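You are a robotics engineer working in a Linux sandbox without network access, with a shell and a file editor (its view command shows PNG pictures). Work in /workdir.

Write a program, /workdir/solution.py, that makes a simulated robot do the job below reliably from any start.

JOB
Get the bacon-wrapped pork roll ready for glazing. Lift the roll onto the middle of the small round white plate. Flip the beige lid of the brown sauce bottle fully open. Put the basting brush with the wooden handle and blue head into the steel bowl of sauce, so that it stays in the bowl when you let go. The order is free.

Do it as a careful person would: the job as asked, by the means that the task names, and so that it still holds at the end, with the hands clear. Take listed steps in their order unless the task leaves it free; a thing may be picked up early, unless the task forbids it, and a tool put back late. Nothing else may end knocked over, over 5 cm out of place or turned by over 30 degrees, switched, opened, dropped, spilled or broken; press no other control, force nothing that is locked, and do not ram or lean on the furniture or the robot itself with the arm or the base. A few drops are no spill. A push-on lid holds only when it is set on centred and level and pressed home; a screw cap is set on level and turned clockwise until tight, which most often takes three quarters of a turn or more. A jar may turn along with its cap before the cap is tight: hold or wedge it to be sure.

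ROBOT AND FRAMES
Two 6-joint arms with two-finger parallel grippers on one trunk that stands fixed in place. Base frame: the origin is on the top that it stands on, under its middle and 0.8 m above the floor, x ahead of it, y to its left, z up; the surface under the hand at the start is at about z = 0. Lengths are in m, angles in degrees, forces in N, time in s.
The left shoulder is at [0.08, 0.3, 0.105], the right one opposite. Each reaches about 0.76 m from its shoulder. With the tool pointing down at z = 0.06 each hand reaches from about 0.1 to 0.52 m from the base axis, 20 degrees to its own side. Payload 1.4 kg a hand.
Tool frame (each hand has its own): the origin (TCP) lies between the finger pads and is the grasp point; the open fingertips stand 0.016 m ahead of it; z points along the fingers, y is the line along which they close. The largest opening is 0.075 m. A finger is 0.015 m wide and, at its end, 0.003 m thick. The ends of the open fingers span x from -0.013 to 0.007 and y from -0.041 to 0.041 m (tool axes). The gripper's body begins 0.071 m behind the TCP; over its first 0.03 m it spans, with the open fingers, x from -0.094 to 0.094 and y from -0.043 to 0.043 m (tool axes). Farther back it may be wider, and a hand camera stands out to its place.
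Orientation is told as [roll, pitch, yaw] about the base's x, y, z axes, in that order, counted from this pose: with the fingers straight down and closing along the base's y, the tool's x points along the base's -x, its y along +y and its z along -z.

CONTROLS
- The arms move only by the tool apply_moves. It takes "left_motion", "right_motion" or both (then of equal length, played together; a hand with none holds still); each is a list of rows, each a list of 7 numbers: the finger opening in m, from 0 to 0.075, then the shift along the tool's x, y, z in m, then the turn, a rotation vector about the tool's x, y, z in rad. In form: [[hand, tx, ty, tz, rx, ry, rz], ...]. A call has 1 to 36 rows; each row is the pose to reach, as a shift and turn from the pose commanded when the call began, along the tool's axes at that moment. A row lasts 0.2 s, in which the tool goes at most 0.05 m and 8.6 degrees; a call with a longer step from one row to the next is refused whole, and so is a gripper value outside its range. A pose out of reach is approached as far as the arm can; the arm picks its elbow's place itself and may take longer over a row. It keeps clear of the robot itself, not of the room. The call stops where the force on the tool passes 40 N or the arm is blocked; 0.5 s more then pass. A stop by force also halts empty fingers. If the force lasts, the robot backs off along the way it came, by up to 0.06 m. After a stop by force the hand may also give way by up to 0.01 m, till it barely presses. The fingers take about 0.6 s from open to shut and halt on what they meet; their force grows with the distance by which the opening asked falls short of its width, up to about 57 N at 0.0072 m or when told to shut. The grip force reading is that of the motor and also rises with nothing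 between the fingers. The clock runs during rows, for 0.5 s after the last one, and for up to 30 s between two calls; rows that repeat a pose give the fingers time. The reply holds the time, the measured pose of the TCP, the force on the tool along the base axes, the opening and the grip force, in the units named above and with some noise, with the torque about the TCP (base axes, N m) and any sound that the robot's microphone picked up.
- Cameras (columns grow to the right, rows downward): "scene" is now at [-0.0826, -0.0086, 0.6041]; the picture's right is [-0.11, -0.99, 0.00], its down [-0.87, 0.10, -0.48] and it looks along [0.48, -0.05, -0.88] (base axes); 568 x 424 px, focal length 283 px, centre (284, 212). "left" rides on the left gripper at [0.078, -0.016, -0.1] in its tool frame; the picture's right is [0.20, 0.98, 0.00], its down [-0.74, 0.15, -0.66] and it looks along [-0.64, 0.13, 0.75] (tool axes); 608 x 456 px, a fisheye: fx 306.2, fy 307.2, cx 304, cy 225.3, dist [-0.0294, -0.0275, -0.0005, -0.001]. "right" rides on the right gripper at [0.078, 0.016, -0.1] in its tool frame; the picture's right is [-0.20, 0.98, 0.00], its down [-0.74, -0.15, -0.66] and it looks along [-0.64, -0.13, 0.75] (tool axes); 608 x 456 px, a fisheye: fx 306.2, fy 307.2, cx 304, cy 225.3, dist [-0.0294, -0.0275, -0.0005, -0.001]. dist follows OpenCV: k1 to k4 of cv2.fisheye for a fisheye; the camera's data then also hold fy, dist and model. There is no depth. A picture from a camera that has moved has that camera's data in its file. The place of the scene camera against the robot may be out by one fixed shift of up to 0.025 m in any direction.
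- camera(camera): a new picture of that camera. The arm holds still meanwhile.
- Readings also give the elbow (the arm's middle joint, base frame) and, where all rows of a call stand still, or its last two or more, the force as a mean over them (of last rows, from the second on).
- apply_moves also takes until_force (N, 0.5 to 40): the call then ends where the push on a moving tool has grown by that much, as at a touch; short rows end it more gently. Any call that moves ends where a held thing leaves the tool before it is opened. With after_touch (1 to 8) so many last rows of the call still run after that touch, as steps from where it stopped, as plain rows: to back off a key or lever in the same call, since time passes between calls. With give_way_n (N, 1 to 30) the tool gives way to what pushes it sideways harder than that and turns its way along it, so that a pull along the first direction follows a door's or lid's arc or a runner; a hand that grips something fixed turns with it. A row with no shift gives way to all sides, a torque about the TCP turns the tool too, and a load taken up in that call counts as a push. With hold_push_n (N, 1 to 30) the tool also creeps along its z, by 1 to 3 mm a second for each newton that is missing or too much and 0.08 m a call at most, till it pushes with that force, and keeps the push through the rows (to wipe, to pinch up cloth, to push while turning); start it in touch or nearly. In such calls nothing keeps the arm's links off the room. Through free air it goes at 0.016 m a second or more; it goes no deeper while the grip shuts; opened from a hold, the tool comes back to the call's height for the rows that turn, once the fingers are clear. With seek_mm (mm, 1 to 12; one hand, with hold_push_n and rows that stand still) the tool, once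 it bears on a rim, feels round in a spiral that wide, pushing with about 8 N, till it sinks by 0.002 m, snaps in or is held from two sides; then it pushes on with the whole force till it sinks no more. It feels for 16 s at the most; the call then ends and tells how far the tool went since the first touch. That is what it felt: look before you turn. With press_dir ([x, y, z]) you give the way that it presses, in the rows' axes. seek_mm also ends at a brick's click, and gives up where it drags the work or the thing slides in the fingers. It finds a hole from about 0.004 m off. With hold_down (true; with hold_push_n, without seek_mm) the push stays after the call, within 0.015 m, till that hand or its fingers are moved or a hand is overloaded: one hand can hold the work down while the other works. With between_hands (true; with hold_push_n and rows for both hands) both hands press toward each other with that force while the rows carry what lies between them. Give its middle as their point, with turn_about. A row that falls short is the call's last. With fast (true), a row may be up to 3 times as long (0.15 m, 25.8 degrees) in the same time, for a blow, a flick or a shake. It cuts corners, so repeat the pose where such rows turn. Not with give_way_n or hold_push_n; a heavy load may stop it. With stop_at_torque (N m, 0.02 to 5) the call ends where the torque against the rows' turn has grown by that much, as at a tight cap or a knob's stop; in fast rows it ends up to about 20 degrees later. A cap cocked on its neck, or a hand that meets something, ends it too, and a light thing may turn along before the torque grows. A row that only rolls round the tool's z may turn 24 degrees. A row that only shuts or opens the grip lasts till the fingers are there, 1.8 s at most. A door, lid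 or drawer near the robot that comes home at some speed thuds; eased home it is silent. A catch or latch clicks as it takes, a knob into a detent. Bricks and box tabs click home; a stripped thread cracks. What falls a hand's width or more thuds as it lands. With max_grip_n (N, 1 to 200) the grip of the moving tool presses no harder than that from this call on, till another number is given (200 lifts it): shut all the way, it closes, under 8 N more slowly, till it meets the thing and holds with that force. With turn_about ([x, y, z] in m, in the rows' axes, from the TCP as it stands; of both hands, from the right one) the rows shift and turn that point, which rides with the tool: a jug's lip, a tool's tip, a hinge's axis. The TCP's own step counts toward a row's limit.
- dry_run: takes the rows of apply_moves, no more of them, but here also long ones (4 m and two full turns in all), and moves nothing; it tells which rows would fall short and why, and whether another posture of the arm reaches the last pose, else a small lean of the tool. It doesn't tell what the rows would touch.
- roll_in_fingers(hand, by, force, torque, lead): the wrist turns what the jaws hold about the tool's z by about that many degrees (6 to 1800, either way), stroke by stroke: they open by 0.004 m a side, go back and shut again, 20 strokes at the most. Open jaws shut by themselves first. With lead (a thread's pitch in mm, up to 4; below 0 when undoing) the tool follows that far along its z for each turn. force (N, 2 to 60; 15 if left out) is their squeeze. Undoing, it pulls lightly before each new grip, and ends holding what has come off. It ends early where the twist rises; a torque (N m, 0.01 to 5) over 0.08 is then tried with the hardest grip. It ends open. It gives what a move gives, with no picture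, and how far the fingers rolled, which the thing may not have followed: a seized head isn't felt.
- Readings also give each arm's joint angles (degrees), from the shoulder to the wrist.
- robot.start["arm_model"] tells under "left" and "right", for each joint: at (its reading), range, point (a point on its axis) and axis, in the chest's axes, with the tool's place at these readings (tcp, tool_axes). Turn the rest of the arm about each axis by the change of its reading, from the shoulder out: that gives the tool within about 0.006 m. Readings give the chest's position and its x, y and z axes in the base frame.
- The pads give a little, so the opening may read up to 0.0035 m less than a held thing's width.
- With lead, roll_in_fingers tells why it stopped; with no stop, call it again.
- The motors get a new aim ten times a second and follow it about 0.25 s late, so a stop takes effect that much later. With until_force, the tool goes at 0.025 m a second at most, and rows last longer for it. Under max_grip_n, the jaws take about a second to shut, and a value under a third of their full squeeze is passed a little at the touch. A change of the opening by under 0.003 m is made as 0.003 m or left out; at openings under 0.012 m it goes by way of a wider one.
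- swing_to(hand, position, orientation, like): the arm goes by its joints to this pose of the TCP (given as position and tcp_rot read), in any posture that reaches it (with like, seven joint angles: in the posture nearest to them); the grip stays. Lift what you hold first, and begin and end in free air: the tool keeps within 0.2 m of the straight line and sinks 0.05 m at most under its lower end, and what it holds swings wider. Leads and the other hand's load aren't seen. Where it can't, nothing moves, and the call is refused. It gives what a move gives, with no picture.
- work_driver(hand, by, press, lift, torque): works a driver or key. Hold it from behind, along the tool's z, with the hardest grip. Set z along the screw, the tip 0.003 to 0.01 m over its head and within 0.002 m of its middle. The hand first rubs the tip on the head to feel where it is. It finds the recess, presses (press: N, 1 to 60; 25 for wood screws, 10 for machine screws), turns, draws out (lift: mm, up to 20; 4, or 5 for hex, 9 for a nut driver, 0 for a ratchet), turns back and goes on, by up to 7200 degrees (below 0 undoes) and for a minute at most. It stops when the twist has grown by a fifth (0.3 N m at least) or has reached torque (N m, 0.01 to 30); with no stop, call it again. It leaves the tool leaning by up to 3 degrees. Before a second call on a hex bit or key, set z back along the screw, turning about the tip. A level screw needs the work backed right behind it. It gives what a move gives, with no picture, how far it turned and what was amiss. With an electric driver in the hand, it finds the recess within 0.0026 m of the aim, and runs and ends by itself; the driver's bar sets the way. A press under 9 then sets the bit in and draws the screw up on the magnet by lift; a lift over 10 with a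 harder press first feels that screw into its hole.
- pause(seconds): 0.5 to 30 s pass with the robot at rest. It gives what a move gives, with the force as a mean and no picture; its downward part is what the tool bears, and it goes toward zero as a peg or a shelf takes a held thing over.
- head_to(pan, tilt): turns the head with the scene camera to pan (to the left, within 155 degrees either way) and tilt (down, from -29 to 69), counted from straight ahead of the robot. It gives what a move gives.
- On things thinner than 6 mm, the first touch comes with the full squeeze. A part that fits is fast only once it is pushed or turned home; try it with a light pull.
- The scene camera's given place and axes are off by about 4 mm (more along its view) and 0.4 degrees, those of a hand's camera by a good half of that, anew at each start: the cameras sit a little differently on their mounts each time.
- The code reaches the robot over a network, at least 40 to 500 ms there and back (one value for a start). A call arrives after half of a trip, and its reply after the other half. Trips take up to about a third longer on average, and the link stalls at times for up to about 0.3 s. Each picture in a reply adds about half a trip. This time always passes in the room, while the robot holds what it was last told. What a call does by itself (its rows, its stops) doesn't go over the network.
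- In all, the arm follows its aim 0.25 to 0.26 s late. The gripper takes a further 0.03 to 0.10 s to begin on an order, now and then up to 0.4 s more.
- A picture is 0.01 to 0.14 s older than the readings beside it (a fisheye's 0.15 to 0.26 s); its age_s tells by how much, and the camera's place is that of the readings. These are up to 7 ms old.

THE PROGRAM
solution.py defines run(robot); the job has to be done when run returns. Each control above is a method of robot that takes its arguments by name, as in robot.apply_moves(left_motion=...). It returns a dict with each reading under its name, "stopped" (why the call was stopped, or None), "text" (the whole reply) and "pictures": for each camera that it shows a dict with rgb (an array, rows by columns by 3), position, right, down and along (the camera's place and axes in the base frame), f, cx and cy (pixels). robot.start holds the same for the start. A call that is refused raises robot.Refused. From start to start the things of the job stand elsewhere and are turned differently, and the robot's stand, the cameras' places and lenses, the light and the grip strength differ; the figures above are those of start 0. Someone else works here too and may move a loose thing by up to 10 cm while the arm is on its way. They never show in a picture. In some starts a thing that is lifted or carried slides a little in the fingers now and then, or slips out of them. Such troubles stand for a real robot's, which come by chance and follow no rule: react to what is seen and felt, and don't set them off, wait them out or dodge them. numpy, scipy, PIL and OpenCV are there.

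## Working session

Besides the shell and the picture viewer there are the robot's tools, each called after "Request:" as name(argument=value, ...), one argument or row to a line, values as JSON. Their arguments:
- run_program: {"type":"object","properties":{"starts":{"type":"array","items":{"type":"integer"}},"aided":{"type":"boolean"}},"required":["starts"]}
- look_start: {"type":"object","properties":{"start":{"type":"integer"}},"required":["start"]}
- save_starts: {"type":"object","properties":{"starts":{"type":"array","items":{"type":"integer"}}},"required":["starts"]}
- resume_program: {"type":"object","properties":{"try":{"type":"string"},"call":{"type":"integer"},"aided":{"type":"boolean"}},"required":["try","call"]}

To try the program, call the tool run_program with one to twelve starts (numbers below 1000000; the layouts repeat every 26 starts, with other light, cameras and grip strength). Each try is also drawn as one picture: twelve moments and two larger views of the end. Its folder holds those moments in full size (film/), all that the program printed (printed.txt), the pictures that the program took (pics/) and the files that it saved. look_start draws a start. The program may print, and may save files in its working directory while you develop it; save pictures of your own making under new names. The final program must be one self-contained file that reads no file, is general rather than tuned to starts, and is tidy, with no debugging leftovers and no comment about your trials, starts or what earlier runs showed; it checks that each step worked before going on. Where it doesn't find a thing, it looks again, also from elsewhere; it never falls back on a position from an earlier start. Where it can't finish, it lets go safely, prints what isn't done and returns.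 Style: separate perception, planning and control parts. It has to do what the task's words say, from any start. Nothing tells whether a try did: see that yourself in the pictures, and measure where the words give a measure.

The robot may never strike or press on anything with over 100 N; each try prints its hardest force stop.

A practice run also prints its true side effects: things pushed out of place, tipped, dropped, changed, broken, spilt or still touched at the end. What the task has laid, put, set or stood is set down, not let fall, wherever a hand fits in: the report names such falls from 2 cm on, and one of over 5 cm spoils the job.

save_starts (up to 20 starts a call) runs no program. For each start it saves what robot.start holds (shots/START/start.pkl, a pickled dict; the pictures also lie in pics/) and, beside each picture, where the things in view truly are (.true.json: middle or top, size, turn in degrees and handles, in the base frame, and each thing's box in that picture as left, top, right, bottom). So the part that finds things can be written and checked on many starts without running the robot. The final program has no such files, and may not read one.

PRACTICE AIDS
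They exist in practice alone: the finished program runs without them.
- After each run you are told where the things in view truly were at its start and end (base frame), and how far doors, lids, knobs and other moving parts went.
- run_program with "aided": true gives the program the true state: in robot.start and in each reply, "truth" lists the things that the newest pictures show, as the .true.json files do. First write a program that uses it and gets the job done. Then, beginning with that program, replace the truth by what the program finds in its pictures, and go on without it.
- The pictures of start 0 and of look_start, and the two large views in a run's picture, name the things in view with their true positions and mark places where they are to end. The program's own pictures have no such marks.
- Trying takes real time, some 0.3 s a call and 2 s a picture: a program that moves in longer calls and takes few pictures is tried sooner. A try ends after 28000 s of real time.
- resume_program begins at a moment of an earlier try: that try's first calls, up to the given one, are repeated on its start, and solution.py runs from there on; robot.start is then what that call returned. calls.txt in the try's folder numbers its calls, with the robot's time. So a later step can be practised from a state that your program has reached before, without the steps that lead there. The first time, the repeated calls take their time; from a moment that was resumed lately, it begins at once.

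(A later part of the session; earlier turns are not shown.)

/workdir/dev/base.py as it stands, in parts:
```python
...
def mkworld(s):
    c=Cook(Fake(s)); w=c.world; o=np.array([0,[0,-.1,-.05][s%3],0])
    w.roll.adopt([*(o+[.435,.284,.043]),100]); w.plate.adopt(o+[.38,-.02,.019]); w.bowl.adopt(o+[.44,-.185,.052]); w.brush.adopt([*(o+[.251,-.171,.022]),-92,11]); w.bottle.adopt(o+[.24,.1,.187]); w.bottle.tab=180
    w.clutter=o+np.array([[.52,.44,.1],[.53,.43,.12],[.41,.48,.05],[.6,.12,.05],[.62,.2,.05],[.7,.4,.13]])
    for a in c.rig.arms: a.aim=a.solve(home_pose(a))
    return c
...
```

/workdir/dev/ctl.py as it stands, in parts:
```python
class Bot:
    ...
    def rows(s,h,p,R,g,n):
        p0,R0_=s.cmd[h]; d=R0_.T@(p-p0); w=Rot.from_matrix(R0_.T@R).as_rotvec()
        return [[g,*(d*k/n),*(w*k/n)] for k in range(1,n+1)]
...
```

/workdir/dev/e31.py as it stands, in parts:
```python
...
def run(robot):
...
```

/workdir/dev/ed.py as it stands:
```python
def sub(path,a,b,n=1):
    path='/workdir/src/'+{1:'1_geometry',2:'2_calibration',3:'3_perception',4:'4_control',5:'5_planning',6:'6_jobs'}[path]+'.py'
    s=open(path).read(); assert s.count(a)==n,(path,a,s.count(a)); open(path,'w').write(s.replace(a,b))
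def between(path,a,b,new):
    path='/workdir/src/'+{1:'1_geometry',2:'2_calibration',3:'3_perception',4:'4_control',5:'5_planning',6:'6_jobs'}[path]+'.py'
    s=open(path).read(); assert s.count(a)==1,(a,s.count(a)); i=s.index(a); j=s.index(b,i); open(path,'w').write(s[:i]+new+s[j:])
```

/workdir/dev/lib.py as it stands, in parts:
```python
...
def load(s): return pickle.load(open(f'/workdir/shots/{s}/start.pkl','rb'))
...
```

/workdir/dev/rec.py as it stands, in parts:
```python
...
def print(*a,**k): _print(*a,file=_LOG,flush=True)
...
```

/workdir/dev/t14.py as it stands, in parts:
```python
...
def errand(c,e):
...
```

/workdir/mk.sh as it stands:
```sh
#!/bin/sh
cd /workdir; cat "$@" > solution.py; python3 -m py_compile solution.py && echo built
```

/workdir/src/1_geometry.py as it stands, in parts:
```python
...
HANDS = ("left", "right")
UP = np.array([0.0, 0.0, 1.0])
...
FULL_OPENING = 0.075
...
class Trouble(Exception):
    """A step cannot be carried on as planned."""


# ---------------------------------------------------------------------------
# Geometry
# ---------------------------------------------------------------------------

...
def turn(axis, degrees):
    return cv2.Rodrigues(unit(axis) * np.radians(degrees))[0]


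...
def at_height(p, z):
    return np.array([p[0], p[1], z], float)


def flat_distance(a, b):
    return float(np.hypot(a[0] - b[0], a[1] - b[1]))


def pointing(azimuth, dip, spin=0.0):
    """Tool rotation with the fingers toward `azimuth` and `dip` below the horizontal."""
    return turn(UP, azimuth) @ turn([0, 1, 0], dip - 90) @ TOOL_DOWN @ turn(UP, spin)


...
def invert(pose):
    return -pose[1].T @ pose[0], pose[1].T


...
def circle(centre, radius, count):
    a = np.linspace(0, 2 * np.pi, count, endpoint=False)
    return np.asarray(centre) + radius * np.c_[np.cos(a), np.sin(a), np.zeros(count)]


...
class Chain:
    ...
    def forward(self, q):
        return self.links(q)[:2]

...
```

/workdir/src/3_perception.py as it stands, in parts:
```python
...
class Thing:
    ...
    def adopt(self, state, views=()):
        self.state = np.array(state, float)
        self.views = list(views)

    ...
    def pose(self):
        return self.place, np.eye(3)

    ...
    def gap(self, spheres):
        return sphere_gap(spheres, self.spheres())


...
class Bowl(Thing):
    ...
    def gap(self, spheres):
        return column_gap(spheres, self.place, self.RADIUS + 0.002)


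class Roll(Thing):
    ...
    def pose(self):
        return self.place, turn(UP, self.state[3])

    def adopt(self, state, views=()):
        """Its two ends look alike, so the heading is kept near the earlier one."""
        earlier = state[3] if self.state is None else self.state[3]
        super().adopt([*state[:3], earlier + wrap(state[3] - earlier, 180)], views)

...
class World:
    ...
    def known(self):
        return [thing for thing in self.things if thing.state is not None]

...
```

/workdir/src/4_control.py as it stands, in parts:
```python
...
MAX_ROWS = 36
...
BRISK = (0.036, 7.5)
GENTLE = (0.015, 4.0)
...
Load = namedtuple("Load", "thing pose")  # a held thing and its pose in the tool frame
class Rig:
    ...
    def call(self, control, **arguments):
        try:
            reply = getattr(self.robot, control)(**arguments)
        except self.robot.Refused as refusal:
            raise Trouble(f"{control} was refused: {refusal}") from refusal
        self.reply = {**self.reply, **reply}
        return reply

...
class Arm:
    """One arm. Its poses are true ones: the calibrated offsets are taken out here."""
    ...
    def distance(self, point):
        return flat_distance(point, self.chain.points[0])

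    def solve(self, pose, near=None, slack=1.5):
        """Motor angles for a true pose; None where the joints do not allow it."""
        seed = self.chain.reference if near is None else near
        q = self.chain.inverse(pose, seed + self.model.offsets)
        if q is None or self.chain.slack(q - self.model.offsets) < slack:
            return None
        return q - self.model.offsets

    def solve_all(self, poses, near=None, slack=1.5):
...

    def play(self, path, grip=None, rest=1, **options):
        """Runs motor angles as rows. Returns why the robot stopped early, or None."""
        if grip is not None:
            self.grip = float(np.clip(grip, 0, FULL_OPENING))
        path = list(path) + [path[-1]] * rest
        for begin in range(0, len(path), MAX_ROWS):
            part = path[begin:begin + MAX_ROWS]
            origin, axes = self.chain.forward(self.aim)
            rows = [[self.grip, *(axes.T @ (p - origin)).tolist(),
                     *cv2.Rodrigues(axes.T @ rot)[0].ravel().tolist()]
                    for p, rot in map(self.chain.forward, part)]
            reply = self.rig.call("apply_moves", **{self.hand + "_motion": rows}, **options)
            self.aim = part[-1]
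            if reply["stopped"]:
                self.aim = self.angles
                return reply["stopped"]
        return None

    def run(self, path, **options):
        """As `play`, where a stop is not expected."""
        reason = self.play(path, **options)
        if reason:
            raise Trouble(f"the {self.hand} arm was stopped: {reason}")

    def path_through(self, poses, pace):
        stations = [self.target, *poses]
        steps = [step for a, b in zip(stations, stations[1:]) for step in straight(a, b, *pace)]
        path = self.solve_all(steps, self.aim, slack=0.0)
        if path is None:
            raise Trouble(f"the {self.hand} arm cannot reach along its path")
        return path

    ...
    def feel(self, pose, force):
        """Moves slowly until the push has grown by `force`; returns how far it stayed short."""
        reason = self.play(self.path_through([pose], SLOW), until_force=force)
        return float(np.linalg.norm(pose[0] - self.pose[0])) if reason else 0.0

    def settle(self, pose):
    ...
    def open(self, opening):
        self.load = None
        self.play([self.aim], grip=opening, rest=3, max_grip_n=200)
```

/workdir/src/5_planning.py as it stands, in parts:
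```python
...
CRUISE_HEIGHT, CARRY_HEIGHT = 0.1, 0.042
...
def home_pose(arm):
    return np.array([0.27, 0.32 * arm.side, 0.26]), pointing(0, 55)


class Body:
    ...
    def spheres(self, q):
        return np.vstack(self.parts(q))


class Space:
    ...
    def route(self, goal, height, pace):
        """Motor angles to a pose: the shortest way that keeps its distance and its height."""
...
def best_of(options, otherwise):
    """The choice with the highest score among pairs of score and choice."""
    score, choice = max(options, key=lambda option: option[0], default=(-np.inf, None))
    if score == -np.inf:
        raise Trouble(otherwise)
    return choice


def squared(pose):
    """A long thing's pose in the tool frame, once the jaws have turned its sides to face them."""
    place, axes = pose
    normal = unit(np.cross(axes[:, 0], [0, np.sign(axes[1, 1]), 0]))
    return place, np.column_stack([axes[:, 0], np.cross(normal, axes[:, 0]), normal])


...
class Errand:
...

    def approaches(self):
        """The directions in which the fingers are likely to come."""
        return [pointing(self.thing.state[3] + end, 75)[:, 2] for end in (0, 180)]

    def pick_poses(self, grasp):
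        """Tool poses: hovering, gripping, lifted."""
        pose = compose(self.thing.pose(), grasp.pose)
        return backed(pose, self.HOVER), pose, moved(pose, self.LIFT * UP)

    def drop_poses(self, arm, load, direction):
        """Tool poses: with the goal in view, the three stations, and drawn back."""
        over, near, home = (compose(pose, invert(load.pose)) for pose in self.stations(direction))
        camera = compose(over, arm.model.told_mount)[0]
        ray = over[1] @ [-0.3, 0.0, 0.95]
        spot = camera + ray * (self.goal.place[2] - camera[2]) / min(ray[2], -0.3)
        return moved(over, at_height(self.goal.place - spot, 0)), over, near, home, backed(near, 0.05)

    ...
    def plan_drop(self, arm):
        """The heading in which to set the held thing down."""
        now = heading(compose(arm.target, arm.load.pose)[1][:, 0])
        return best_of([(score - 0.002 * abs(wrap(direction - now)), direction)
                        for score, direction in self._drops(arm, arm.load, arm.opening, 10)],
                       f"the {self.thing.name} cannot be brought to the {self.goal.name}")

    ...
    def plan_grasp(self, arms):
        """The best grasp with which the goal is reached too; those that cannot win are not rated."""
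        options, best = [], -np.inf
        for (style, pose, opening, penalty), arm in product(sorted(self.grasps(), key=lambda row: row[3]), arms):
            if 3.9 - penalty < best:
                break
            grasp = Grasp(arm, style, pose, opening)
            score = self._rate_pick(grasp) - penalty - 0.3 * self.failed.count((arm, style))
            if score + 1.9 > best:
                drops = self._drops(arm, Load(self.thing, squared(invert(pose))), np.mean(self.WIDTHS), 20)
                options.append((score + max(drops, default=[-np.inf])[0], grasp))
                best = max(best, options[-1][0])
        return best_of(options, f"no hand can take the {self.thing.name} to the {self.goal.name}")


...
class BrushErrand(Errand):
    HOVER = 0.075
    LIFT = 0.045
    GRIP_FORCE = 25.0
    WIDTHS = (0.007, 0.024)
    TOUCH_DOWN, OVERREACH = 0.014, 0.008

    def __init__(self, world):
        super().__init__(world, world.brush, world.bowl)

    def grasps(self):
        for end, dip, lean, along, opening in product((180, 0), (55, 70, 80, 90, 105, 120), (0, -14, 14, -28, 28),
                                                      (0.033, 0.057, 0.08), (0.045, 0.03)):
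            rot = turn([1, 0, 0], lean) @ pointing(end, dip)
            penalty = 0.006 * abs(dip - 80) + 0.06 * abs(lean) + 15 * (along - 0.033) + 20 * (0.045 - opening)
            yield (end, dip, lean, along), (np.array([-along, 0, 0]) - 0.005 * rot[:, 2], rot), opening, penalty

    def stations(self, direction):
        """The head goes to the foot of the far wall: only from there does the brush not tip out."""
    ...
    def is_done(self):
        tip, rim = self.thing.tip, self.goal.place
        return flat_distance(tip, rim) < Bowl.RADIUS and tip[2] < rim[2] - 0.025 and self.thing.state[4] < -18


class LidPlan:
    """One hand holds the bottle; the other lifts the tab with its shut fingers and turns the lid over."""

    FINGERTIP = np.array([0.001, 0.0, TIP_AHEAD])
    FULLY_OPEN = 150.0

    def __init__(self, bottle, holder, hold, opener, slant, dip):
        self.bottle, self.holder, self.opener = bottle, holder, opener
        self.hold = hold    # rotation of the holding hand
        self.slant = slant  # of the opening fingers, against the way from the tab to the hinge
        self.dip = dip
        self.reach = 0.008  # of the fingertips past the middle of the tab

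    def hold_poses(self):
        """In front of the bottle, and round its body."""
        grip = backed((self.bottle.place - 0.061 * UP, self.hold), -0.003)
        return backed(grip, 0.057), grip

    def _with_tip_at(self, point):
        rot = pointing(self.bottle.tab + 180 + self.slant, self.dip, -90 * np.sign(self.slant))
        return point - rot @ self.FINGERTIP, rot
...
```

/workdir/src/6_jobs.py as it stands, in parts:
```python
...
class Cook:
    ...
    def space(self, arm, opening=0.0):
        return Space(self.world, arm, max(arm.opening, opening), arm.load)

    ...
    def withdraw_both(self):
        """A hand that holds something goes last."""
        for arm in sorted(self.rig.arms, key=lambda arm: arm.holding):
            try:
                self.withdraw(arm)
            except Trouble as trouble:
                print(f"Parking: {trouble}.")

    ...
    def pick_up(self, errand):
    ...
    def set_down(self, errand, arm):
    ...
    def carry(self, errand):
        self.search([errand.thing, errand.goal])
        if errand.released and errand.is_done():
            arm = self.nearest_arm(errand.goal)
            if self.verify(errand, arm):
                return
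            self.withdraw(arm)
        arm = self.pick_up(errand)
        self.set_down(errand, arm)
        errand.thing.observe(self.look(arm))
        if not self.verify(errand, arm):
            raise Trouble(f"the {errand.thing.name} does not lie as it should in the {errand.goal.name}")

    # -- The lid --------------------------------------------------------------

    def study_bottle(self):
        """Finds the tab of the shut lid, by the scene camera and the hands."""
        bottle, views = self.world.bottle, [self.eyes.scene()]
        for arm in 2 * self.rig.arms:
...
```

```bash
cd /workdir && sed -n '/^class Thing/,/^class Plate/p' src/3_perception.py; sed -n '/^class Brush/,/^class Bottle/p' src/3_perception.py; sed -n '/^class World/,$p' src/3_perception.py
```

```text
class Thing:
    """Something to be found. Its `state` begins with x, y and z of its reference point."""

    name = ""
    spread = ()       # how far each number of the state may stray from a guess
    tolerance = 0.0015  # how far the real outline may lie from the modelled one
    enough = 0.55     # share of the outline that has to be seen for a find
    HEIGHT = 0.0
    SHAPE = None      # spheres in its own frame, for keeping it in view and keeping clear of it

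    def __init__(self):
        self.state = None
        self.views = []

    @property
    def place(self):
        return self.state[:3]

    def guesses(self, overhead):
        raise NotImplementedError

    def loops(self, view, state):
        """The outline in that view: loops of points, each with the colour inside or None."""
        raise NotImplementedError

    def marks(self, view, state):
        """Groups of points inside the outline, each with the colour that it has to show."""
        return []

    def _coloured(self, view, state):
        shares = [1.0]
        for points, colour in self.marks(view, state):
            pixels = view.pixels(points)
            seen = view.sees(pixels)
            if np.sum(seen) > 2:
                shares.append(sample(likeness(view, colour), pixels)[seen].mean() / MARK_SHARE)
        return min(shares)

    def _points(self, view, state):
        return view.pixels(np.vstack([loop for loop, _ in self.loops(view, state)]))

    def _edges(self, view, state, reach):
        """Edge pixels near the outline, the outline's normals, which were found, which are in view."""
        reach = float(np.clip(reach * view.scale(state[:3]), 2.5, 40))
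        parts = []
        for loop, colour in self.loops(view, state):
            pixels = view.pixels(loop)
            normals = outward(pixels)
            offsets, found = edge_offsets(view, colour, pixels, normals, reach)
            hits = pixels + normals * offsets[:, None]
            seen = view.sees(pixels) & view.sees(hits + 3 * normals) & view.sees(hits - 3 * normals)
            parts.append((hits, normals, found & seen, seen))
        return [np.concatenate(column) for column in zip(*parts)]

    def fit(self, views, guess, spread=None):
        """Moves the outline onto the pictures' edges: the state and the share that fits.

        The rows of `spread` are the ways in which the state may stray from the guess.
        """
        guess = np.asarray(guess, float)
        spread = np.diag(self.spread) if spread is None else spread
        shown = [view.sees(self._points(view, guess)).mean() for view in views]
        worth = [share ** 2 * view.scale(guess[:3]) for share, view in zip(shown, views)]
        views = [views[k] for k in np.argsort(worth)[::-1][:5] if shown[k] > 0.25]
        if not views:
            return guess, 0.0
        shift = np.zeros(len(spread))
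        slack = [0.7 + self.tolerance * view.scale(guess[:3]) for view in views]
        for reach in (0.012, 0.008, 0.004, 0.002):
            edges = [self._edges(view, guess + shift @ spread, reach + self.tolerance) for view in views]
            if sum(found.sum() for _, _, found, _ in edges) < 12:
                return guess, 0.0

            def misses(trial):
                return np.concatenate([
                    ((self._points(view, guess + trial @ spread) - hits) * normals).sum(1)[found] / give
                    for view, give, (hits, normals, found, _) in zip(views, slack, edges)])

            softness = max(0.6, 0.3 * reach / self.tolerance)
            shift = least_squares(lambda trial: np.r_[damped(misses(trial), softness), 0.5 * trial],
                                  shift, max_nfev=12, ftol=1e-3).x
        seen = max(sum(seen.sum() for *_, seen in edges), 0.4 * len(edges[0][0]))
        state = guess + shift @ spread
        coloured = np.mean([self._coloured(view, state) for view in views])
        return state, float(coloured * (np.abs(misses(shift)) < 1).sum() / seen)

    def detect(self, views, centre=WORKSPACE[0], half=WORKSPACE[1]):
        """The best fitting state in that area and its support."""
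        guesses = self.guesses(Overhead(views, centre, half))
        if self.state is not None:
            guesses.insert(0, self.state)
        return max((self.fit(views, guess) for guess in guesses), key=lambda fit: fit[1], default=(None, 0.0))

    def adopt(self, state, views=()):
        self.state = np.array(state, float)
        self.views = list(views)

    def observe(self, view):
        """Follows the thing in a new picture; False where that does not show it."""
        state, support = self.detect([view], self.place[:2], NEARBY)
        if support < self.enough:
            return False
        views = [other for other in self.views if other.camera == view.camera][-1:] + [view]
        if len(views) > 1:
            joint, _ = self.fit(views, state)
            if min(self.fit([each], joint, np.zeros((1, len(joint))))[1] for each in views) > 0.75 * support:
                state = joint
        self.adopt(self._grounded(view, state, 0.005), [view])
        return True

    def _grounded(self, view, state, leeway):
        """The distance is what a picture tells worst, so the table has the last word on it."""
        sight = view.position - state[:3]
        sunk = max(self.least_height(state) - leeway - state[2], 0)
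        return np.r_[state[:3] + sight * sunk / max(sight[2], 0.05), state[3:]]

    def observe_held(self, view):
        """Follows the thing as it slides in the fingers; False where that changes nothing."""
        state, support = self.fit([view], self.state)
        if support < self.enough:
            state, support = self.detect([view], self.place[:2], NEARBY / 2)
        if support >= self.enough:
            self.adopt(state)
        return support >= self.enough

    def observe_from_afar(self, view):
        """As `observe`, all over the table; a known place is kept unless the picture gainsays it."""
        state, support = None, 0.0
        if self.state is not None:
            if view.sees(self._points(view, self.state)).mean() < 0.4:
                return False
            state, support = self.fit([view], self.state)
        if support < 0.75:
            state, support = self.detect([view])
        if support < self.enough:
            return False
        if self.state is None or (np.linalg.norm(view.pixels(state[:3]) - view.pixels(self.place))
                                  > 0.015 * view.scale(self.place)):
            self.adopt(self._grounded(view, state, 0.0))
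        return True

    def least_height(self, state):
        """The height of its reference point when it rests on the table."""
        return self.HEIGHT

    def pose(self):
        return self.place, np.eye(3)

    def spheres(self):
        return placed(self.SHAPE, self.pose())

    def gap(self, spheres):
        return sphere_gap(spheres, self.spheres())


class Plate(Thing):
class Brush(Thing):
    """State: its middle, then heading and slope of the way from the handle to the head."""

    name = "brush"
    HALF_LENGTH, FERRULE, HEAD_HALF_WIDTH, HALF_THICKNESS = 0.103, 0.046, 0.0185, 0.0045
    HANDLE = ((-0.103, -0.101, -0.097, -0.09, -0.05, -0.02, 0.0, 0.02, 0.046),
              (0.001, 0.0076, 0.009, 0.0087, 0.008, 0.0081, 0.0086, 0.0099, 0.0127))
    SHAPE = np.vstack([beads([-0.097, 0, 0], [0.04, 0, 0], 0.008, 10)]
                      + [beads([0.052, y, 0], [0.098, y, 0], 0.007, 4) for y in (-0.012, 0.012)])
    spread = (0.02, 0.02, 0.015, 15, 12)

    def pose(self):
        return self.place, self.axes(self.state)

    def state_at(self, pose):
        along = pose[1][:, 0]
        return np.r_[pose[0], heading(along), np.degrees(np.arcsin(along[2]))]

    def least_height(self, state):
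        return self.HALF_THICKNESS + self.HALF_LENGTH * abs(np.sin(np.radians(state[4])))

    @property
    def tip(self):
        return self.place + self.HALF_LENGTH * self.axes(self.state)[:, 0]

    @staticmethod
    def axes(state):
        """Columns: toward the head, across, and the normal of its flat side."""
        return turn(UP, state[3]) @ turn([0, 1, 0], -state[4])

    def guesses(self, overhead):
        # Heights of the ferrule's edge and slopes: flat, propped up, in the bowl, leaning on it.
        stances = ((0.006, 0), (0.03, 10), (0.036, -28), (0.065, 25))
        cases, scores = [], []
        for z, slope in stances:
            rise, run = np.sin(np.radians(slope)), np.cos(np.radians(slope))
            blue = overhead.colour(BLUE, z + 0.008 * rise)
            woods = [(s, overhead.colour(WOOD, round(z + s * rise, 3))) for s in (-0.025, -0.075)]
            for direction in range(0, 360, 10):
                head = overhead.strip(blue, direction, 0.002, 0.018, 0, 0.014)
                handle = sum(overhead.strip(wood, direction, (s - 0.024) * run, (s + 0.024) * run, 0, 0.007)
                             for s, wood in woods)
                cases.append((z, direction, slope))
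                scores.append(head * handle)
        found = [(x, y, *cases[k]) for x, y, k in overhead.peaks(scores)]
        return [(*(state[:3] - self.FERRULE * self.axes(state)[:, 0]), *state[3:])
                for state in np.array(found)]

    def loops(self, view, state):
        s = np.r_[self.HANDLE[0][:3], np.linspace(-0.09, self.FERRULE - 0.003, 22)]
        side = np.c_[s, np.interp(s, *self.HANDLE)]
        across = np.linspace(1, -1, 7)
        handle = np.vstack([side, np.c_[np.full(5, self.FERRULE), 0.012 * across[1:-1]], side[::-1] * [1, -1]])
        side = np.c_[np.linspace(self.FERRULE + 0.003, self.HALF_LENGTH - 0.003, 7), np.full(7, self.HEAD_HALF_WIDTH)]
        head = np.vstack([side, np.c_[np.full(7, self.HALF_LENGTH), 0.015 * across], side[::-1] * [1, -1],
                          np.c_[np.full(7, self.FERRULE), -0.015 * across]])
        axes = self.axes(state)
        loops = []
        for flat, colour in ((handle, WOOD), (head, BLUE)):
            # Where its side wall shows, the lower edge is the silhouette; elsewhere the upper one.
            sight = unit((view.position - state[:3]) @ axes - np.c_[flat, np.zeros(len(flat))])
            facing = np.tanh(4 * (outward(flat) * sight[:, :2]).sum(1)) * np.sign(sight[:, 2])
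            depth = np.where(np.isclose(flat[:, 0], self.FERRULE), -np.sign(sight[:, 2]), facing)
            loops.append((state[:3] + np.c_[flat, -0.4 * self.HALF_THICKNESS * depth] @ axes.T, colour))
        return loops

    def marks(self, view, state):
        def line(start, end):
            return state[:3] + np.linspace(start, end, 10)[:, None] * self.axes(state)[:, 0]

        return [(line(-0.08, 0.035), WOOD), (line(self.FERRULE + 0.003, self.FERRULE + 0.014), BLUE)]


class Bottle(Thing):
class World:
    """What is known of the table: the five things, and points on whatever else stands there."""

    def __init__(self):
        self.plate, self.bowl, self.brush, self.bottle = Plate(), Bowl(), Brush(), Bottle()
        self.roll = Roll(self.plate)
        self.things = self.plate, self.bowl, self.roll, self.brush, self.bottle
        self.clutter = np.zeros((0, 3))

    def known(self):
        return [thing for thing in self.things if thing.state is not None]

    def set_clutter(self, points, robot_spheres):
        points = points[(points[:, 2] > 0.035) & (points[:, 2] < 0.4) & (np.abs(points[:, :2]).max(1) < 0.8)]
        _, first = np.unique(np.round(points / 0.015), axis=0, return_index=True)
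        spots = np.c_[points[first], np.zeros(len(first))][:, None]
        self.clutter = np.array([spot[0, :3] for spot in spots if sphere_gap(spot, robot_spheres) > 0.03
                                 and all(thing.gap(spot) > 0.025 for thing in self.known())]).reshape(-1, 3)


def past_load(arm, view):
    """The hand's view, less what it holds."""
    if arm.load is None:
        return view
    return view.without(placed(arm.load.thing.SHAPE, compose(arm.pose, arm.load.pose)))


class Eyes:
    """Turns pictures into views, with each camera's calibrated pose and white balance."""

    def __init__(self, rig):
        self.rig = rig
        self.greys = {}
        self.scene_shift = np.zeros(3)

    def hand(self, arm):
        view = View(self.rig.picture(arm.hand), arm.hand, arm.model.camera_pose(arm.angles))
        view.usable &= ~arm.model.gripper_mask(arm.opening)
        view.grey = self.greys.get(arm.hand, view.grey)
        return view

    def scene(self):
        view = View(self.rig.picture("scene"))
        view.position = view.position + self.scene_shift
        if "scene" not in self.greys:
            self.balance([view])
        view.grey = self.greys["scene"]
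        return view

    def balance(self, views):
        """Takes one camera's white balance from these views of it."""
        self.greys[views[0].camera] = table_colour(views)
        for view in views:
            view.grey, view.maps = self.greys[view.camera], {}

    def align_scene(self, view, things):
        """Shifts the scene camera so that it sees the things where the hands do."""
        matrix, vector = 0.01 * np.eye(3), np.zeros(3)
        for thing in things:
            state, support = thing.detect([view], thing.place[:2], NEARBY / 2)
            if support >= thing.enough and flat_distance(state, thing.place) < 0.045:
                ray = unit(state[:3] - view.position)
                across = np.eye(3) - np.outer(ray, ray)
                matrix += across
                vector += across @ (thing.place - view.position)
        self.scene_shift = self.scene_shift + np.linalg.solve(matrix, vector)
```

```bash
cd /workdir && cat /tmp/m1.txt /tmp/m2.txt | awk '{print}' | sort -k1,1 -k3,3 | grep -c FAIL; grep -h FAIL /tmp/m1.txt /tmp/m2.txt | cut -c1-150 | head -50;  tail -3 /tmp/m1.txt; wc -l /tmp/m?.txt; cat /tmp/bash_jobs.*/*/stderr 2>/dev/null | tail -5
```

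```text
0
0 [  0.182  -0.135   0.005 -54.427   0.   ] r (180, 80, 0, 0.033) 0.045 graze 0.089 280 22 1.2
1 [  0.278  -0.124   0.005 -54.602   0.   ] r (180, 80, 0, 0.033) 0.045 graze 0.012 260 19 1.3
2 [   0.217   -0.089    0.005 -104.493    0.   ] r (180, 80, 0, 0.033) 0.045 graze 0.024 260 20 1.2
   90 /tmp/m1.txt
   90 /tmp/m2.txt
  180 total
```

```bash
cd /workdir && python3 - <<'E'
exec(open('dev/ed.py').read())
sub(1,'''    """A step cannot be carried on as planned."""
''','''    """A step cannot be carried on as planned."""


class OutOfReach(Trouble):
    """There is no pose for a step."""
''')
sub(5,'''        raise Trouble(otherwise)''','''        raise OutOfReach(otherwise)''')
between(4,'    def play(self','    def run(self','''    def _motion(self, path):
        origin, axes = self.chain.forward(self.aim)
        return {self.hand + "_motion": [[self.grip, *(axes.T @ (p - origin)).tolist(),
                                         *cv2.Rodrigues(axes.T @ rot)[0].ravel().tolist()]
                                        for p, rot in map(self.chain.forward, path)]}

    def is_allowed(self, poses):
        """Whether the robot's own guard lets the tool go through these poses to the last one."""
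        path = self.solve_all(poses)
        path = [*np.linspace(self.aim, path[0], 7)[1:-1], *path]
        short = self.rig.call("dry_run", **self._motion(path)).get(self.hand + " hand would fall short", "")
        return not short.split(" (")[0].endswith(f" {len(path)}")

    def play(self, path, grip=None, rest=1, **options):
        """Runs motor angles as rows. Returns why the robot stopped early, or None."""
        if grip is not None:
            self.grip = float(np.clip(grip, 0, FULL_OPENING))
        path = list(path) + [path[-1]] * rest
        for begin in range(0, len(path), MAX_ROWS):
            part = path[begin:begin + MAX_ROWS]
            reply = self.rig.call("apply_moves", **self._motion(part), **options)
            self.aim = part[-1]
            if reply["stopped"]:
                self.aim = self.angles
                return reply["stopped"]
        return None

''')
sub(4,'''        return float(np.linalg.norm(pose[0] - self.pose[0])) if reason else 0.0
''','''        short = float(np.linalg.norm(pose[0] - self.pose[0]))
        return short if reason or short > 0.015 else 0.0
''')
sub(5,'''                options.append((score + max(drops, default=[-np.inf])[0], grasp))
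                best = max(best, options[-1][0])
''','''                score += max(drops, default=[-np.inf])[0]
                if score > best and arm.is_allowed(self.pick_poses(grasp)[:2]):
                    best = score
                    options.append((score, grasp))
''')
sub(5,'''    def approaches(self):
''','''    def detour(self):
        """An errand that has to come first where no grasp leads to the goal, or None."""
        return None

    def approaches(self):
''')
sub(5,'''    TOUCH_DOWN, OVERREACH = 0.014, 0.008

    def __init__(self, world):
        super().__init__(world, world.brush, world.bowl)
''','''    TOUCH_DOWN, OVERREACH = 0.014, 0.008
    GRIPS = (0.033, 0.057, 0.08)  # from its middle toward the handle's end, the best first

    def __init__(self, world, goal=None):
        super().__init__(world, world.brush, goal or world.bowl)
''')
sub(5,'''                                                      (0.033, 0.057, 0.08), (0.045, 0.03)):
            rot = turn([1, 0, 0], lean) @ pointing(end, dip)
            penalty = 0.006 * abs(dip - 80) + 0.06 * abs(lean) + 15 * (along - 0.033) + 20 * (0.045 - opening)
''','''                                                      self.GRIPS, (0.045, 0.03)):
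            rot = turn([1, 0, 0], lean) @ pointing(end, dip)
            penalty = (0.006 * abs(dip - 80) + 0.06 * abs(lean) + 15 * abs(along - self.GRIPS[0])
                       + 20 * (0.045 - opening))
''')
sub(5,'''self.thing.state[4] < -18

''','''self.thing.state[4] < -18

    def detour(self, arms):
        """To a roomy place near by, away from the arms' feet."""
        others = [thing for thing in self.world.known() if thing is not self.thing]
        options = []
        for radius in (0.05, 0.08, 0.11):
            for place in circle(at_height(self.thing.place, 0), radius, 16):
                room = min(*(thing.gap(np.array([[*place, 0.07]])) for thing in others),
                           *(arm.distance(place) - 0.18 for arm in arms), place[0] - 0.16)
                options.append((min(room, 0.03) - 0.1 * radius, place))
        return BrushShift(self.world, Spot(max(options, key=lambda option: option[0])[1]))


class BrushShift(BrushErrand):
    """Takes the brush nearer to its head and lays it down where the handle can be gripped."""

    GRIPS = (0.012, -0.008, -0.028)

    def stations(self, direction):
        return [(at_height(self.goal.place, z), turn(UP, direction)) for z in (0.055, 0.025, -0.006)]

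''')
sub(5,'''    def detour(self):
''','''    def detour(self, arms):
''')
sub(3,'''class World:''','''class Spot(Thing):
    """A place on the table, which needs no finding."""

    name = "free place"

    def __init__(self, place):
        super().__init__()
        self.adopt(place)

    def observe(self, view):
        return True


class World:''')
sub(6,'''        arm = self.pick_up(errand)
        self.set_down(errand, arm)
''','''        try:
            arm = self.pick_up(errand)
        except OutOfReach:
            detour = errand.detour(self.rig.arms)
            if detour is None:
                raise
            self.set_down(detour, self.pick_up(detour))
            self.withdraw_both()
            arm = self.pick_up(errand)
        self.set_down(errand, arm)
''')
E
cat >> dev/base.py <<'E'
Arm.is_allowed=lambda self,poses:True
E
cat > dev/t21.py <<'E'
exec(open('/workdir/dev/base.py').read())
rng=np.random.default_rng(int(sys.argv[2]))
for i in range(int(sys.argv[1])):
    s=1+(i%4==3); c=mkworld(s); w=c.world
    w.roll.adopt([*(w.plate.place+[0,0,.011]),100])
    while True:
        st=[rng.uniform(.1,.19),rng.uniform(-.36,-.17),.005,-92+rng.uniform(-80,80),0] if i else [.146,-.219,.006,335,0]
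        w.brush.adopt(st); S=w.brush.spheres()
        d=np.abs(S[:,:2]-[.06,-.3])-[.04,.1]
        if d.max(1).min()>.012: break
    e=BrushErrand(w); t=time.time()
    try: g=e.plan_grasp(c.rig.arms); print(s,np.round(st,3),'direct',g.arm.hand,g.style,round(time.time()-t,1),flush=True); continue
    except Trouble as x: pass
    d=e.detour(c.rig.arms)
    try:
        g=d.plan_grasp(c.rig.arms); arm=g.arm; P=d.pick_poses(g); arm.aim=c.space(arm,g.opening).route(P[0],CRUISE_HEIGHT,BRISK)[-1]; arm.aim=arm.path_through([P[1],P[2]],GENTLE)[-1]
        arm.load=Load(e.thing,squared(invert(g.pose))); c.rig.reply[arm.hand+'_gripper_width']=.016; h=d.plan_drop(arm); D=d.drop_poses(arm,arm.load,h); c.space(arm).route(D[0],CARRY_HEIGHT,GENTLE)
        arm.load=None; arm.aim=arm.solve(home_pose(arm)); w.brush.adopt([*at_height(d.goal.place,.005),h,0]); g2=e.plan_grasp(c.rig.arms)
        print(s,np.round(st,3),'shift',g.arm.hand,g.style,d.goal.place.round(3),h,'then',g2.style,round(time.time()-t,1),flush=True)
    except Trouble as x: print(s,np.round(st,3),'FAIL',x,d.goal.place.round(3),round(time.time()-t,1),flush=True)
E
(python3 dev/t21.py 25 1 > /tmp/m1.txt & python3 dev/t21.py 25 2 > /tmp/m2.txt; wait); cat /tmp/m1.txt /tmp/m2.txt | grep -v direct; grep -c direct /tmp/m1.txt /tmp/m2.txt
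```

```text
Still running in the background as job /tmp/bash_jobs.1000/4c3103562d19 (pid 6117).
```

```bash
cd /workdir; cat /tmp/m1.txt /tmp/m2.txt | cut -c1-170; ps aux | grep t21 | head -3
```

```text
agent     6284  0.0  0.0   4320  2608 ?        S    11:21   0:00 grep t21
```

```bash
cd /workdir && kill -- -$(cat /tmp/bash_jobs.1000/4c3103562d19/pid); sed -i 's/if d.max(1).min()>.012: break/if not i or d.max(1).min()>.008: break/' dev/t21.py; (timeout 500 python3 dev/t21.py 25 1 > /tmp/m1.txt & timeout 500 python3 dev/t21.py 25 2 > /tmp/m2.txt; wait); cat /tmp/m1.txt /tmp/m2.txt | grep -v direct; grep -c direct /tmp/m1.txt /tmp/m2.txt
```

```text
1 [  0.146  -0.219   0.006 335.      0.   ] shift right (0, 90, 0, -0.008) [ 0.188 -0.117  0.   ] 300 then (180, 90, 0, 0.057) 11.4
1 [  0.146  -0.338   0.005 -72.242   0.   ] shift right (0, 105, 0, -0.028) [ 0.248 -0.38   0.   ] 290 then (0, 90, 0, 0.033) 7.0
1 [  0.128  -0.301   0.005 -79.728   0.   ] FAIL no hand can take the brush to the free place [ 0.238 -0.301  0.   ] 7.4
1 [  0.146  -0.219   0.006 335.      0.   ] shift right (0, 90, 0, -0.008) [ 0.188 -0.117  0.   ] 300 then (180, 90, 0, 0.057) 11.3
/tmp/m1.txt:22
/tmp/m2.txt:24
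```

```bash
cd /workdir && python3 - <<'E'
exec(open('dev/ed.py').read())
sub(5,'''min(room, 0.03) - 0.1 * radius, place))''','''min(room, 0.03) - 0.1 * (radius + flat_distance(place, self.goal.place)), place))''')
E
timeout 100 python3 dev/t21.py 1 1; ./mk.sh src/[1-6]_*.py dev/log.py
```

```text
1 [  0.146  -0.219   0.006 335.      0.   ] shift right (0, 80, 0, -0.008) [ 0.248 -0.261  0.   ] 320 then (0, 90, 0, 0.033) 9.2
built
```

Request:
resume_program(
  try="023_start39",
  call=91,
  aided=true,
)

```text
start 39: the program crashed; ended at 178 s after 0 calls; force stops 0; side effects: none; picture: runs/026_start39/film.png
truly, at the start (base frame, m): bacon-wrapped pork roll middle [0.438, 0.184, 0.043]; side plate top [0.38, -0.12, 0.006], turned -90.0 degrees; sauce flip lid middle [0.239, 0.0, 0.191], turned to -0.0 degrees (shut 0.0, open 150.0); pastry brush middle [0.251, -0.271, 0.022], turned -92.0 degrees; steel sauce bowl middle [0.44, -0.285, 0.026], turned -90.0 degrees; slab of sliced bacon middle [0.354, 0.374, 0.026]; bacon wrapper middle [0.346, 0.398, 0.018], its own corners [[0.187, 0.44, 0.023], [0.229, 0.268, 0.0], [0.525, 0.365, 0.02], [0.382, 0.496, 0.07]], 99% lying open; barbecue rub shaker middle [0.542, 0.348, 0.086], turned -90.0 degrees; clear zip bag middle [0.466, 0.187, 0.02], its own corners [[0.355, 0.335, 0.02], [0.329, 0.063, 0.02], [0.578, 0.039, 0.02], [0.604, 0.311, 0.02]], 100% lying open; ham slice middle [0.487, -0.437, 0.003], its own corners [[0.437, -0.387, 0.003], [0.437, -0.487, 0.003], [0.537, -0.487, 0.003], [0.537, -0.387, 0.003]], 100% lying open; side plate middle [0.38, -0.12, 0.01], turned -90.0 degrees; pounded pork cutlet middle [0.376, -0.486, 0.007]; bamboo cutting board middle [0.59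, 0.187, 0.01], turned -92.0 degrees; white prep tray middle [0.485, -0.49, 0.008], turned -90.0 degrees; tongs middle [0.268, -0.486, 0.015], turned -90.0 degrees; bacon rasher middle [0.57, -0.49, 0.003], its own corners [[0.551, -0.383, 0.003], [0.552, -0.593, 0.003], [0.581, -0.597, 0.003], [0.584, -0.387, 0.003]], 100% lying open
truly, at the end (base frame, m): bacon-wrapped pork roll middle [0.379, -0.12, 0.029]; side plate top [0.38, -0.12, 0.006], turned -90.0 degrees; sauce flip lid middle [0.239, 0.0, 0.191], turned to -0.0 degrees (shut 0.0, open 150.0); pastry brush middle [0.14, -0.224, 0.005], turned -27.0 degrees; steel sauce bowl middle [0.44, -0.285, 0.026], turned -90.0 degrees; slab of sliced bacon middle [0.354, 0.374, 0.026]; bacon wrapper middle [0.346, 0.398, 0.018], its own corners [[0.187, 0.44, 0.023], [0.229, 0.268, 0.0], [0.525, 0.365, 0.02], [0.382, 0.496, 0.07]], 99% lying open; shaker flap middle [0.539, 0.342, 0.167], turned to 62.0 degrees (shut 0.0, open 130.0); tongs middle [0.259, -0.486, 0.015], turned -86.0 degrees; black sifter cap middle [0.542, 0.348, 0.145], turned -90.0 degrees; barbecue rub shaker middle [0.542, 0.348, 0.086], turned -90.0 degrees; pounded pork cutlet middle [0.376, -0.486, 0.007]; clear zip bag middle [0.464, 0.187, 0.02], its own corners [[0.354, 0.336, 0.02], [0.326, 0.063, 0.02], [0.574, 0.038, 0.02], [0.602, 0.31, 0.02]], 100% lying open; barbecue sauce bottle middle [0.24, 0.0, 0.093], turned -90.0 degrees; side plate middle [0.38, -0.12, 0.01], turned -90.0 degrees; ham slice middle [0.487, -0.437, 0.003], its own corners [[0.437, -0.387, 0.003], [0.437, -0.487, 0.003], [0.537, -0.487, 0.003], [0.537, -0.387, 0.003]], 100% lying open
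truly, parts that move: sauce flip lid turns from 0 (shut) to 150 (open) degrees: -0 at the start, -0 to -0 on the way, -0 at the end; shaker flap turns from 0 (shut) to 130 (open) degrees: 62 at the start, 62 to 62 on the way, 62 at the end
Traceback (most recent call last):
  File "solution.py", line 2165, in run
    undone = Cook(robot).work()
             ~~~~^^^^^^^
  File "solution.py", line 1813, in __init__
    self.rig = Rig(robot)
               ~~~^^^^^^^
  File "solution.py", line 1186, in __init__
    self.models = {hand: HandModel(robot.start, hand) for hand in HANDS}
                         ~~~~~~~~~^^^^^^^^^^^^^^^^^^^
  File "solution.py", line 275, in __init__
    self.lens = View(start["pictures"][hand])
                     ~~~~~~~~~~~~~~~~~^^^^^^
KeyError: 'left'
```

```bash
cd /workdir && cat src/2_calibration.py; grep -rl "resum\|robot.start\[" dev | head
```

```text
# ---------------------------------------------------------------------------
# Calibration: joint offsets and camera mounts, from the hands' own pictures
# ---------------------------------------------------------------------------

VISIBLE_TIP = np.array([0.0046, 0.0391, 0.016])
MATCHES_PER_PAIR = 40


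def read_pose(reply, hand):
    rot = Rotation.from_euler("xyz", reply[hand + "_tcp_rot"], degrees=True).as_matrix()
    return np.array(reply[hand + "_position"], float), rot @ TOOL_DOWN


class HandModel:
    """Where a hand and its camera truly are, given the motor readings."""

    SPREAD = np.array([1.2, 1.2, 1.2, 3, 2, 4, 0.004, 0.004, 0.004, 0.3, 0.3, 0.3])

    def __init__(self, start, hand):
        self.hand = hand
        self.chain = Chain(start, hand)
        self.lens = View(start["pictures"][hand])
        p, rot = read_pose(start, hand)
        self.told_mount = rot.T @ (self.lens.position - p), rot.T @ self.lens.rot
        self.errors = np.zeros(12)

    @property
    def offsets(self):
        return self.errors[:6]

    def motor_angles(self, reply):
        q = np.array(reply[self.hand + "_joint angles"])[Chain.JOINTS]
        finer = self.chain.inverse(read_pose(reply, self.hand), q)
        return q if finer is None or np.abs(finer - q).max() > 1 else finer

    def tool_pose(self, q):
        return self.chain.forward(q + self.offsets)

    def mount(self):
        return (self.told_mount[0] + self.errors[6:9],
                self.told_mount[1] @ cv2.Rodrigues(np.radians(self.errors[9:]))[0])

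    def camera_pose(self, q):
        (p, rot), (place, axes) = self.tool_pose(q), self.mount()
        return p + rot @ place, rot @ axes

    def pixels_of_tool(self, points):
        place, axes = self.mount()
        return self.lens.pixels_of_local((np.asarray(points) - place) @ axes)

    def tip_pixels(self):
        return self.pixels_of_tool([VISIBLE_TIP * [1, -1, 1], VISIBLE_TIP])

    def gripper_mask(self, opening):
        """Pixels that the hand's own fingers and body cover."""
        mask = np.zeros(self.lens.usable.shape, np.uint8)
        for side in (-1, 1):
            rings = [np.array([[x, side * (y + opening / 2), z] for x in (back, front)
                               for y in (-0.0008, thick + 0.0008)])
                     for z, back, front, thick in FINGER_SECTIONS[:-1]]
            for pair in zip(rings, rings[1:]):
                corners = np.round(self.pixels_of_tool(np.vstack(pair))).astype(np.int32)
                cv2.fillConvexPoly(mask, cv2.convexHull(corners), 1)
        mask[int(self.pixels_of_tool([-0.09, 0, -0.05])[1]):] = 1
        return mask.astype(bool)


def find_fingertips(greys, expected):
    """Pixels of the two open fingertips: what stays dark in all of a hand's pictures."""
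    stack = np.percentile(greys, 80, axis=0).astype(np.float32)
    tips = []
    for (col, row), lean in zip(np.round(expected).astype(int), (0.25, -0.25)):
        corner = np.array([col - 30, row - 25])
        patch = stack[corner[1]:corner[1] + 65, corner[0]:corner[0] + 60]
        patch = cv2.resize(patch, None, fx=4, fy=4, interpolation=cv2.INTER_CUBIC)
        dark = np.percentile(patch[-100:], 6)
        bright = np.percentile(patch[:60], 25)
        labels, count = ndimage.label(patch < (dark + bright) / 2)
        if count == 0 or bright < 1.3 * dark:
            return None
        rows, cols = np.nonzero(labels == np.argmax(np.bincount(labels.ravel())[1:]) + 1)
        reach = lean * cols - rows
        end = reach > reach.max() - 6
        tips.append(corner + (np.array([cols[end].mean(), rows[end].mean()]) + 0.5) / 4 - 0.5)
    tips = np.array(tips)
    return tips if np.abs(tips - expected).max() < 20 else None


class Calibration:
    """Fits both hand models to features seen from several postures."""

    def __init__(self, models):
        self.models = models
        self.sift = cv2.SIFT_create(1200, contrastThreshold=0.015)
        self.shots = []
        self.matches = []
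        self.pairs = []

    def add(self, q, view):
        grey = cv2.cvtColor(view.rgb, cv2.COLOR_RGB2GRAY)
        keys, codes = self.sift.detectAndCompute(grey, view.usable.astype(np.uint8))
        if len(keys) < 30:
            return
        rays = view.local_rays(np.array([key.pt for key in keys]) - 0.25)
        for index, other in enumerate(self.shots):
            ours, theirs, ratio = np.array([(best.queryIdx, best.trainIdx, best.distance / (second.distance + 1))
                                            for best, second in cv2.BFMatcher().knnMatch(codes, other["codes"], 2)]).T
            a, b = rays[ours.astype(int)], other["rays"][theirs.astype(int)]
            self.matches.append((len(self.shots), index, a[ratio < 0.8], b[ratio < 0.8]))
            a, b = self._consistent(a[ratio < 0.72], b[ratio < 0.72])
            if len(a):
                self.pairs.append((len(self.shots), index, a, b))
        self.shots.append({"hand": view.camera, "q": q, "grey": grey, "rays": rays, "codes": codes})

    @staticmethod
    def _consistent(a, b):
        """Some of the matched rays that agree on one motion of the camera."""
        if len(a) < 20:
            return [], []
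        _, inliers = cv2.findEssentialMat(a[:, :2] / a[:, 2:], b[:, :2] / b[:, 2:], np.eye(3),
                                          cv2.RANSAC, 0.999, 0.004)
        if inliers is None or inliers.sum() < 16:
            return [], []
        keep = np.flatnonzero(inliers)
        keep = keep[np.unique(np.linspace(0, len(keep) - 1, MATCHES_PER_PAIR).astype(int))]
        return a[keep], b[keep]

    def _camera_poses(self):
        return [self.models[shot["hand"]].camera_pose(shot["q"]) for shot in self.shots]

    def solve(self):
        """Updates the models; returns the median misfit in pixels."""
        if len(self.pairs) < 8:
            return np.inf
        first = np.concatenate([[pair[0]] * len(pair[2]) for pair in self.pairs])
        second = np.concatenate([[pair[1]] * len(pair[2]) for pair in self.pairs])
        rays_a = np.vstack([pair[2] for pair in self.pairs])
        rays_b = np.vstack([pair[3] for pair in self.pairs])
        tips = {}
        for hand, model in self.models.items():
            greys = [shot["grey"] for shot in self.shots if shot["hand"] == hand]
            found = find_fingertips(greys, model.tip_pixels()) if len(greys) > 3 else None
            if found is not None:
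                tips[hand] = found

        def misfit(x):
            for model, errors in zip(self.models.values(), x.reshape(-1, 12)):
                model.errors = errors * model.SPREAD
            places, rots = (np.array(part) for part in zip(*self._camera_poses()))
            a = np.einsum("nij,nj->ni", rots[first], rays_a)
            b = np.einsum("nij,nj->ni", rots[second], rays_b)
            base = places[second] - places[first]
            normal_a, normal_b = np.cross(base, a), np.cross(base, b)
            scale = np.sqrt((normal_a ** 2 + normal_b ** 2).sum(1) + 1e-12)
            return self.models["left"].lens.focal[0] * (normal_a * b).sum(1) / scale

        def residuals(x, softness):
            off = misfit(x)
            robust = np.sign(off) * softness * np.sqrt(np.log1p((off / softness) ** 2))
            anchors = [8 * (self.models[hand].tip_pixels() - seen).ravel()
                       for hand, seen in tips.items()]
            return np.concatenate([robust, 3 * x, *anchors])

        x = np.concatenate([model.errors / model.SPREAD for model in self.models.values()])
        for softness in (6.0, 1.0):
            x = least_squares(residuals, x, args=(softness,), max_nfev=15, ftol=1e-4).x
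        return float(np.median(np.abs(misfit(x))))

    def landmarks(self):
        """Points in the room on which at least three pairs of pictures agree."""
        poses = self._camera_poses()
        found = [np.zeros((0, 4))]
        for number, (first, second, rays_a, rays_b) in enumerate(self.matches):
            (from_a, rot_a), (from_b, rot_b) = poses[first], poses[second]
            a, b = rays_a @ rot_a.T, rays_b @ rot_b.T
            normal = np.cross(a, b)
            parallax = (normal ** 2).sum(1) + 1e-12
            range_a = (np.cross(from_b - from_a, b) * normal).sum(1) / parallax
            range_b = (np.cross(from_b - from_a, a) * normal).sum(1) / parallax
            on_a, on_b = from_a + a * range_a[:, None], from_b + b * range_b[:, None]
            good = ((np.linalg.norm(on_a - on_b, axis=1) < 0.003) & (parallax > 0.015)
                    & (np.minimum(range_a, range_b) > 0.08))
            found.append(np.c_[on_a[good], np.full(good.sum(), number)])
        found = np.vstack(found)
        groups = cKDTree(found[:, :3]).query_ball_point(found[:, :3], 0.008)
        return found[np.array([len(set(found[group, 3])) >= 3 for group in groups], bool), :3]

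dev/rec.py
dev/e10.py
```

```bash
cd /workdir && cat > dev/resume.py <<'E'


# ---- dev only: start from the middle of a try
_run0=run
def run(robot):
    st=dict(robot.start); st['pictures']={h:robot.camera(camera=h)['pictures'][h] for h in HANDS}
    if 'arm_model' not in st: st['arm_model']=pickle.load(open('/workdir/shots/0/start.pkl','rb'))['arm_model']; print('borrowed arm model')
    robot.start=st
    _run0(robot)
E
./mk.sh src/[1-6]_*.py dev/log.py dev/resume.py
```

```text
built
```

Request:
resume_program(
  try="023_start39",
  call=91,
  aided=true,
)

```text
start 39: the program ran to its end; ended at 571 s after 193 calls; force stops 0; side effects: none; picture: runs/027_start39/film.png
truly, at the start (base frame, m): bacon-wrapped pork roll middle [0.438, 0.184, 0.043]; side plate top [0.38, -0.12, 0.006], turned -90.0 degrees; sauce flip lid middle [0.239, 0.0, 0.191], turned to -0.0 degrees (shut 0.0, open 150.0); pastry brush middle [0.251, -0.271, 0.022], turned -92.0 degrees; steel sauce bowl middle [0.44, -0.285, 0.026], turned -90.0 degrees; slab of sliced bacon middle [0.354, 0.374, 0.026]; bacon wrapper middle [0.346, 0.398, 0.018], its own corners [[0.187, 0.44, 0.023], [0.229, 0.268, 0.0], [0.525, 0.365, 0.02], [0.382, 0.496, 0.07]], 99% lying open; barbecue rub shaker middle [0.542, 0.348, 0.086], turned -90.0 degrees; clear zip bag middle [0.466, 0.187, 0.02], its own corners [[0.355, 0.335, 0.02], [0.329, 0.063, 0.02], [0.578, 0.039, 0.02], [0.604, 0.311, 0.02]], 100% lying open; ham slice middle [0.487, -0.437, 0.003], its own corners [[0.437, -0.387, 0.003], [0.437, -0.487, 0.003], [0.537, -0.487, 0.003], [0.537, -0.387, 0.003]], 100% lying open; side plate middle [0.38, -0.12, 0.01], turned -90.0 degrees; pounded pork cutlet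 middle [0.376, -0.486, 0.007]; bamboo cutting board middle [0.59, 0.187, 0.01], turned -92.0 degrees; white prep tray middle [0.485, -0.49, 0.008], turned -90.0 degrees; tongs middle [0.268, -0.486, 0.015], turned -90.0 degrees; bacon rasher middle [0.57, -0.49, 0.003], its own corners [[0.551, -0.383, 0.003], [0.552, -0.593, 0.003], [0.581, -0.597, 0.003], [0.584, -0.387, 0.003]], 100% lying open
truly, at the end (base frame, m): bacon-wrapped pork roll middle [0.38, -0.113, 0.029]; side plate top [0.38, -0.12, 0.006], turned -90.0 degrees; sauce flip lid middle [0.281, 0.001, 0.195], turned to 150.0 degrees (shut 0.0, open 150.0); pastry brush middle [0.462, -0.232, 0.058], turned -111.0 degrees; steel sauce bowl middle [0.44, -0.285, 0.026], turned -90.0 degrees; slab of sliced bacon middle [0.354, 0.374, 0.026]; bacon wrapper middle [0.346, 0.398, 0.018], its own corners [[0.187, 0.44, 0.023], [0.229, 0.268, 0.0], [0.525, 0.365, 0.02], [0.382, 0.496, 0.07]], 99% lying open; shaker flap middle [0.539, 0.342, 0.167], turned to 62.0 degrees (shut 0.0, open 130.0); black sifter cap middle [0.542, 0.348, 0.145], turned -90.0 degrees; tongs middle [0.259, -0.486, 0.015], turned -86.0 degrees; barbecue rub shaker middle [0.542, 0.348, 0.086], turned -90.0 degrees; pounded pork cutlet middle [0.376, -0.486, 0.007]; clear zip bag middle [0.464, 0.187, 0.02], its own corners [[0.354, 0.336, 0.02], [0.326, 0.063, 0.02], [0.574, 0.038, 0.02], [0.602, 0.31, 0.02]], 100% lying open; side plate middle [0.38, -0.12, 0.01], turned -90.0 degrees; barbecue sauce bottle middle [0.239, 0.0, 0.093], turned -89.0 degrees; ham slice middle [0.487, -0.437, 0.003], its own corners [[0.437, -0.387, 0.003], [0.437, -0.487, 0.003], [0.537, -0.487, 0.003], [0.537, -0.387, 0.003]], 100% lying open
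truly, parts that move: sauce flip lid turns from 0 (shut) to 150 (open) degrees: -0 at the start, -0 to 150 on the way, 150 at the end; shaker flap turns from 0 (shut) to 130 (open) degrees: 62 at the start, 62 to 62 on the way, 62 at the end
Brush into the bowl: the fingers did not close on the brush.
Brush into the bowl: the fingers did not close on the brush.
All three steps are done.
```

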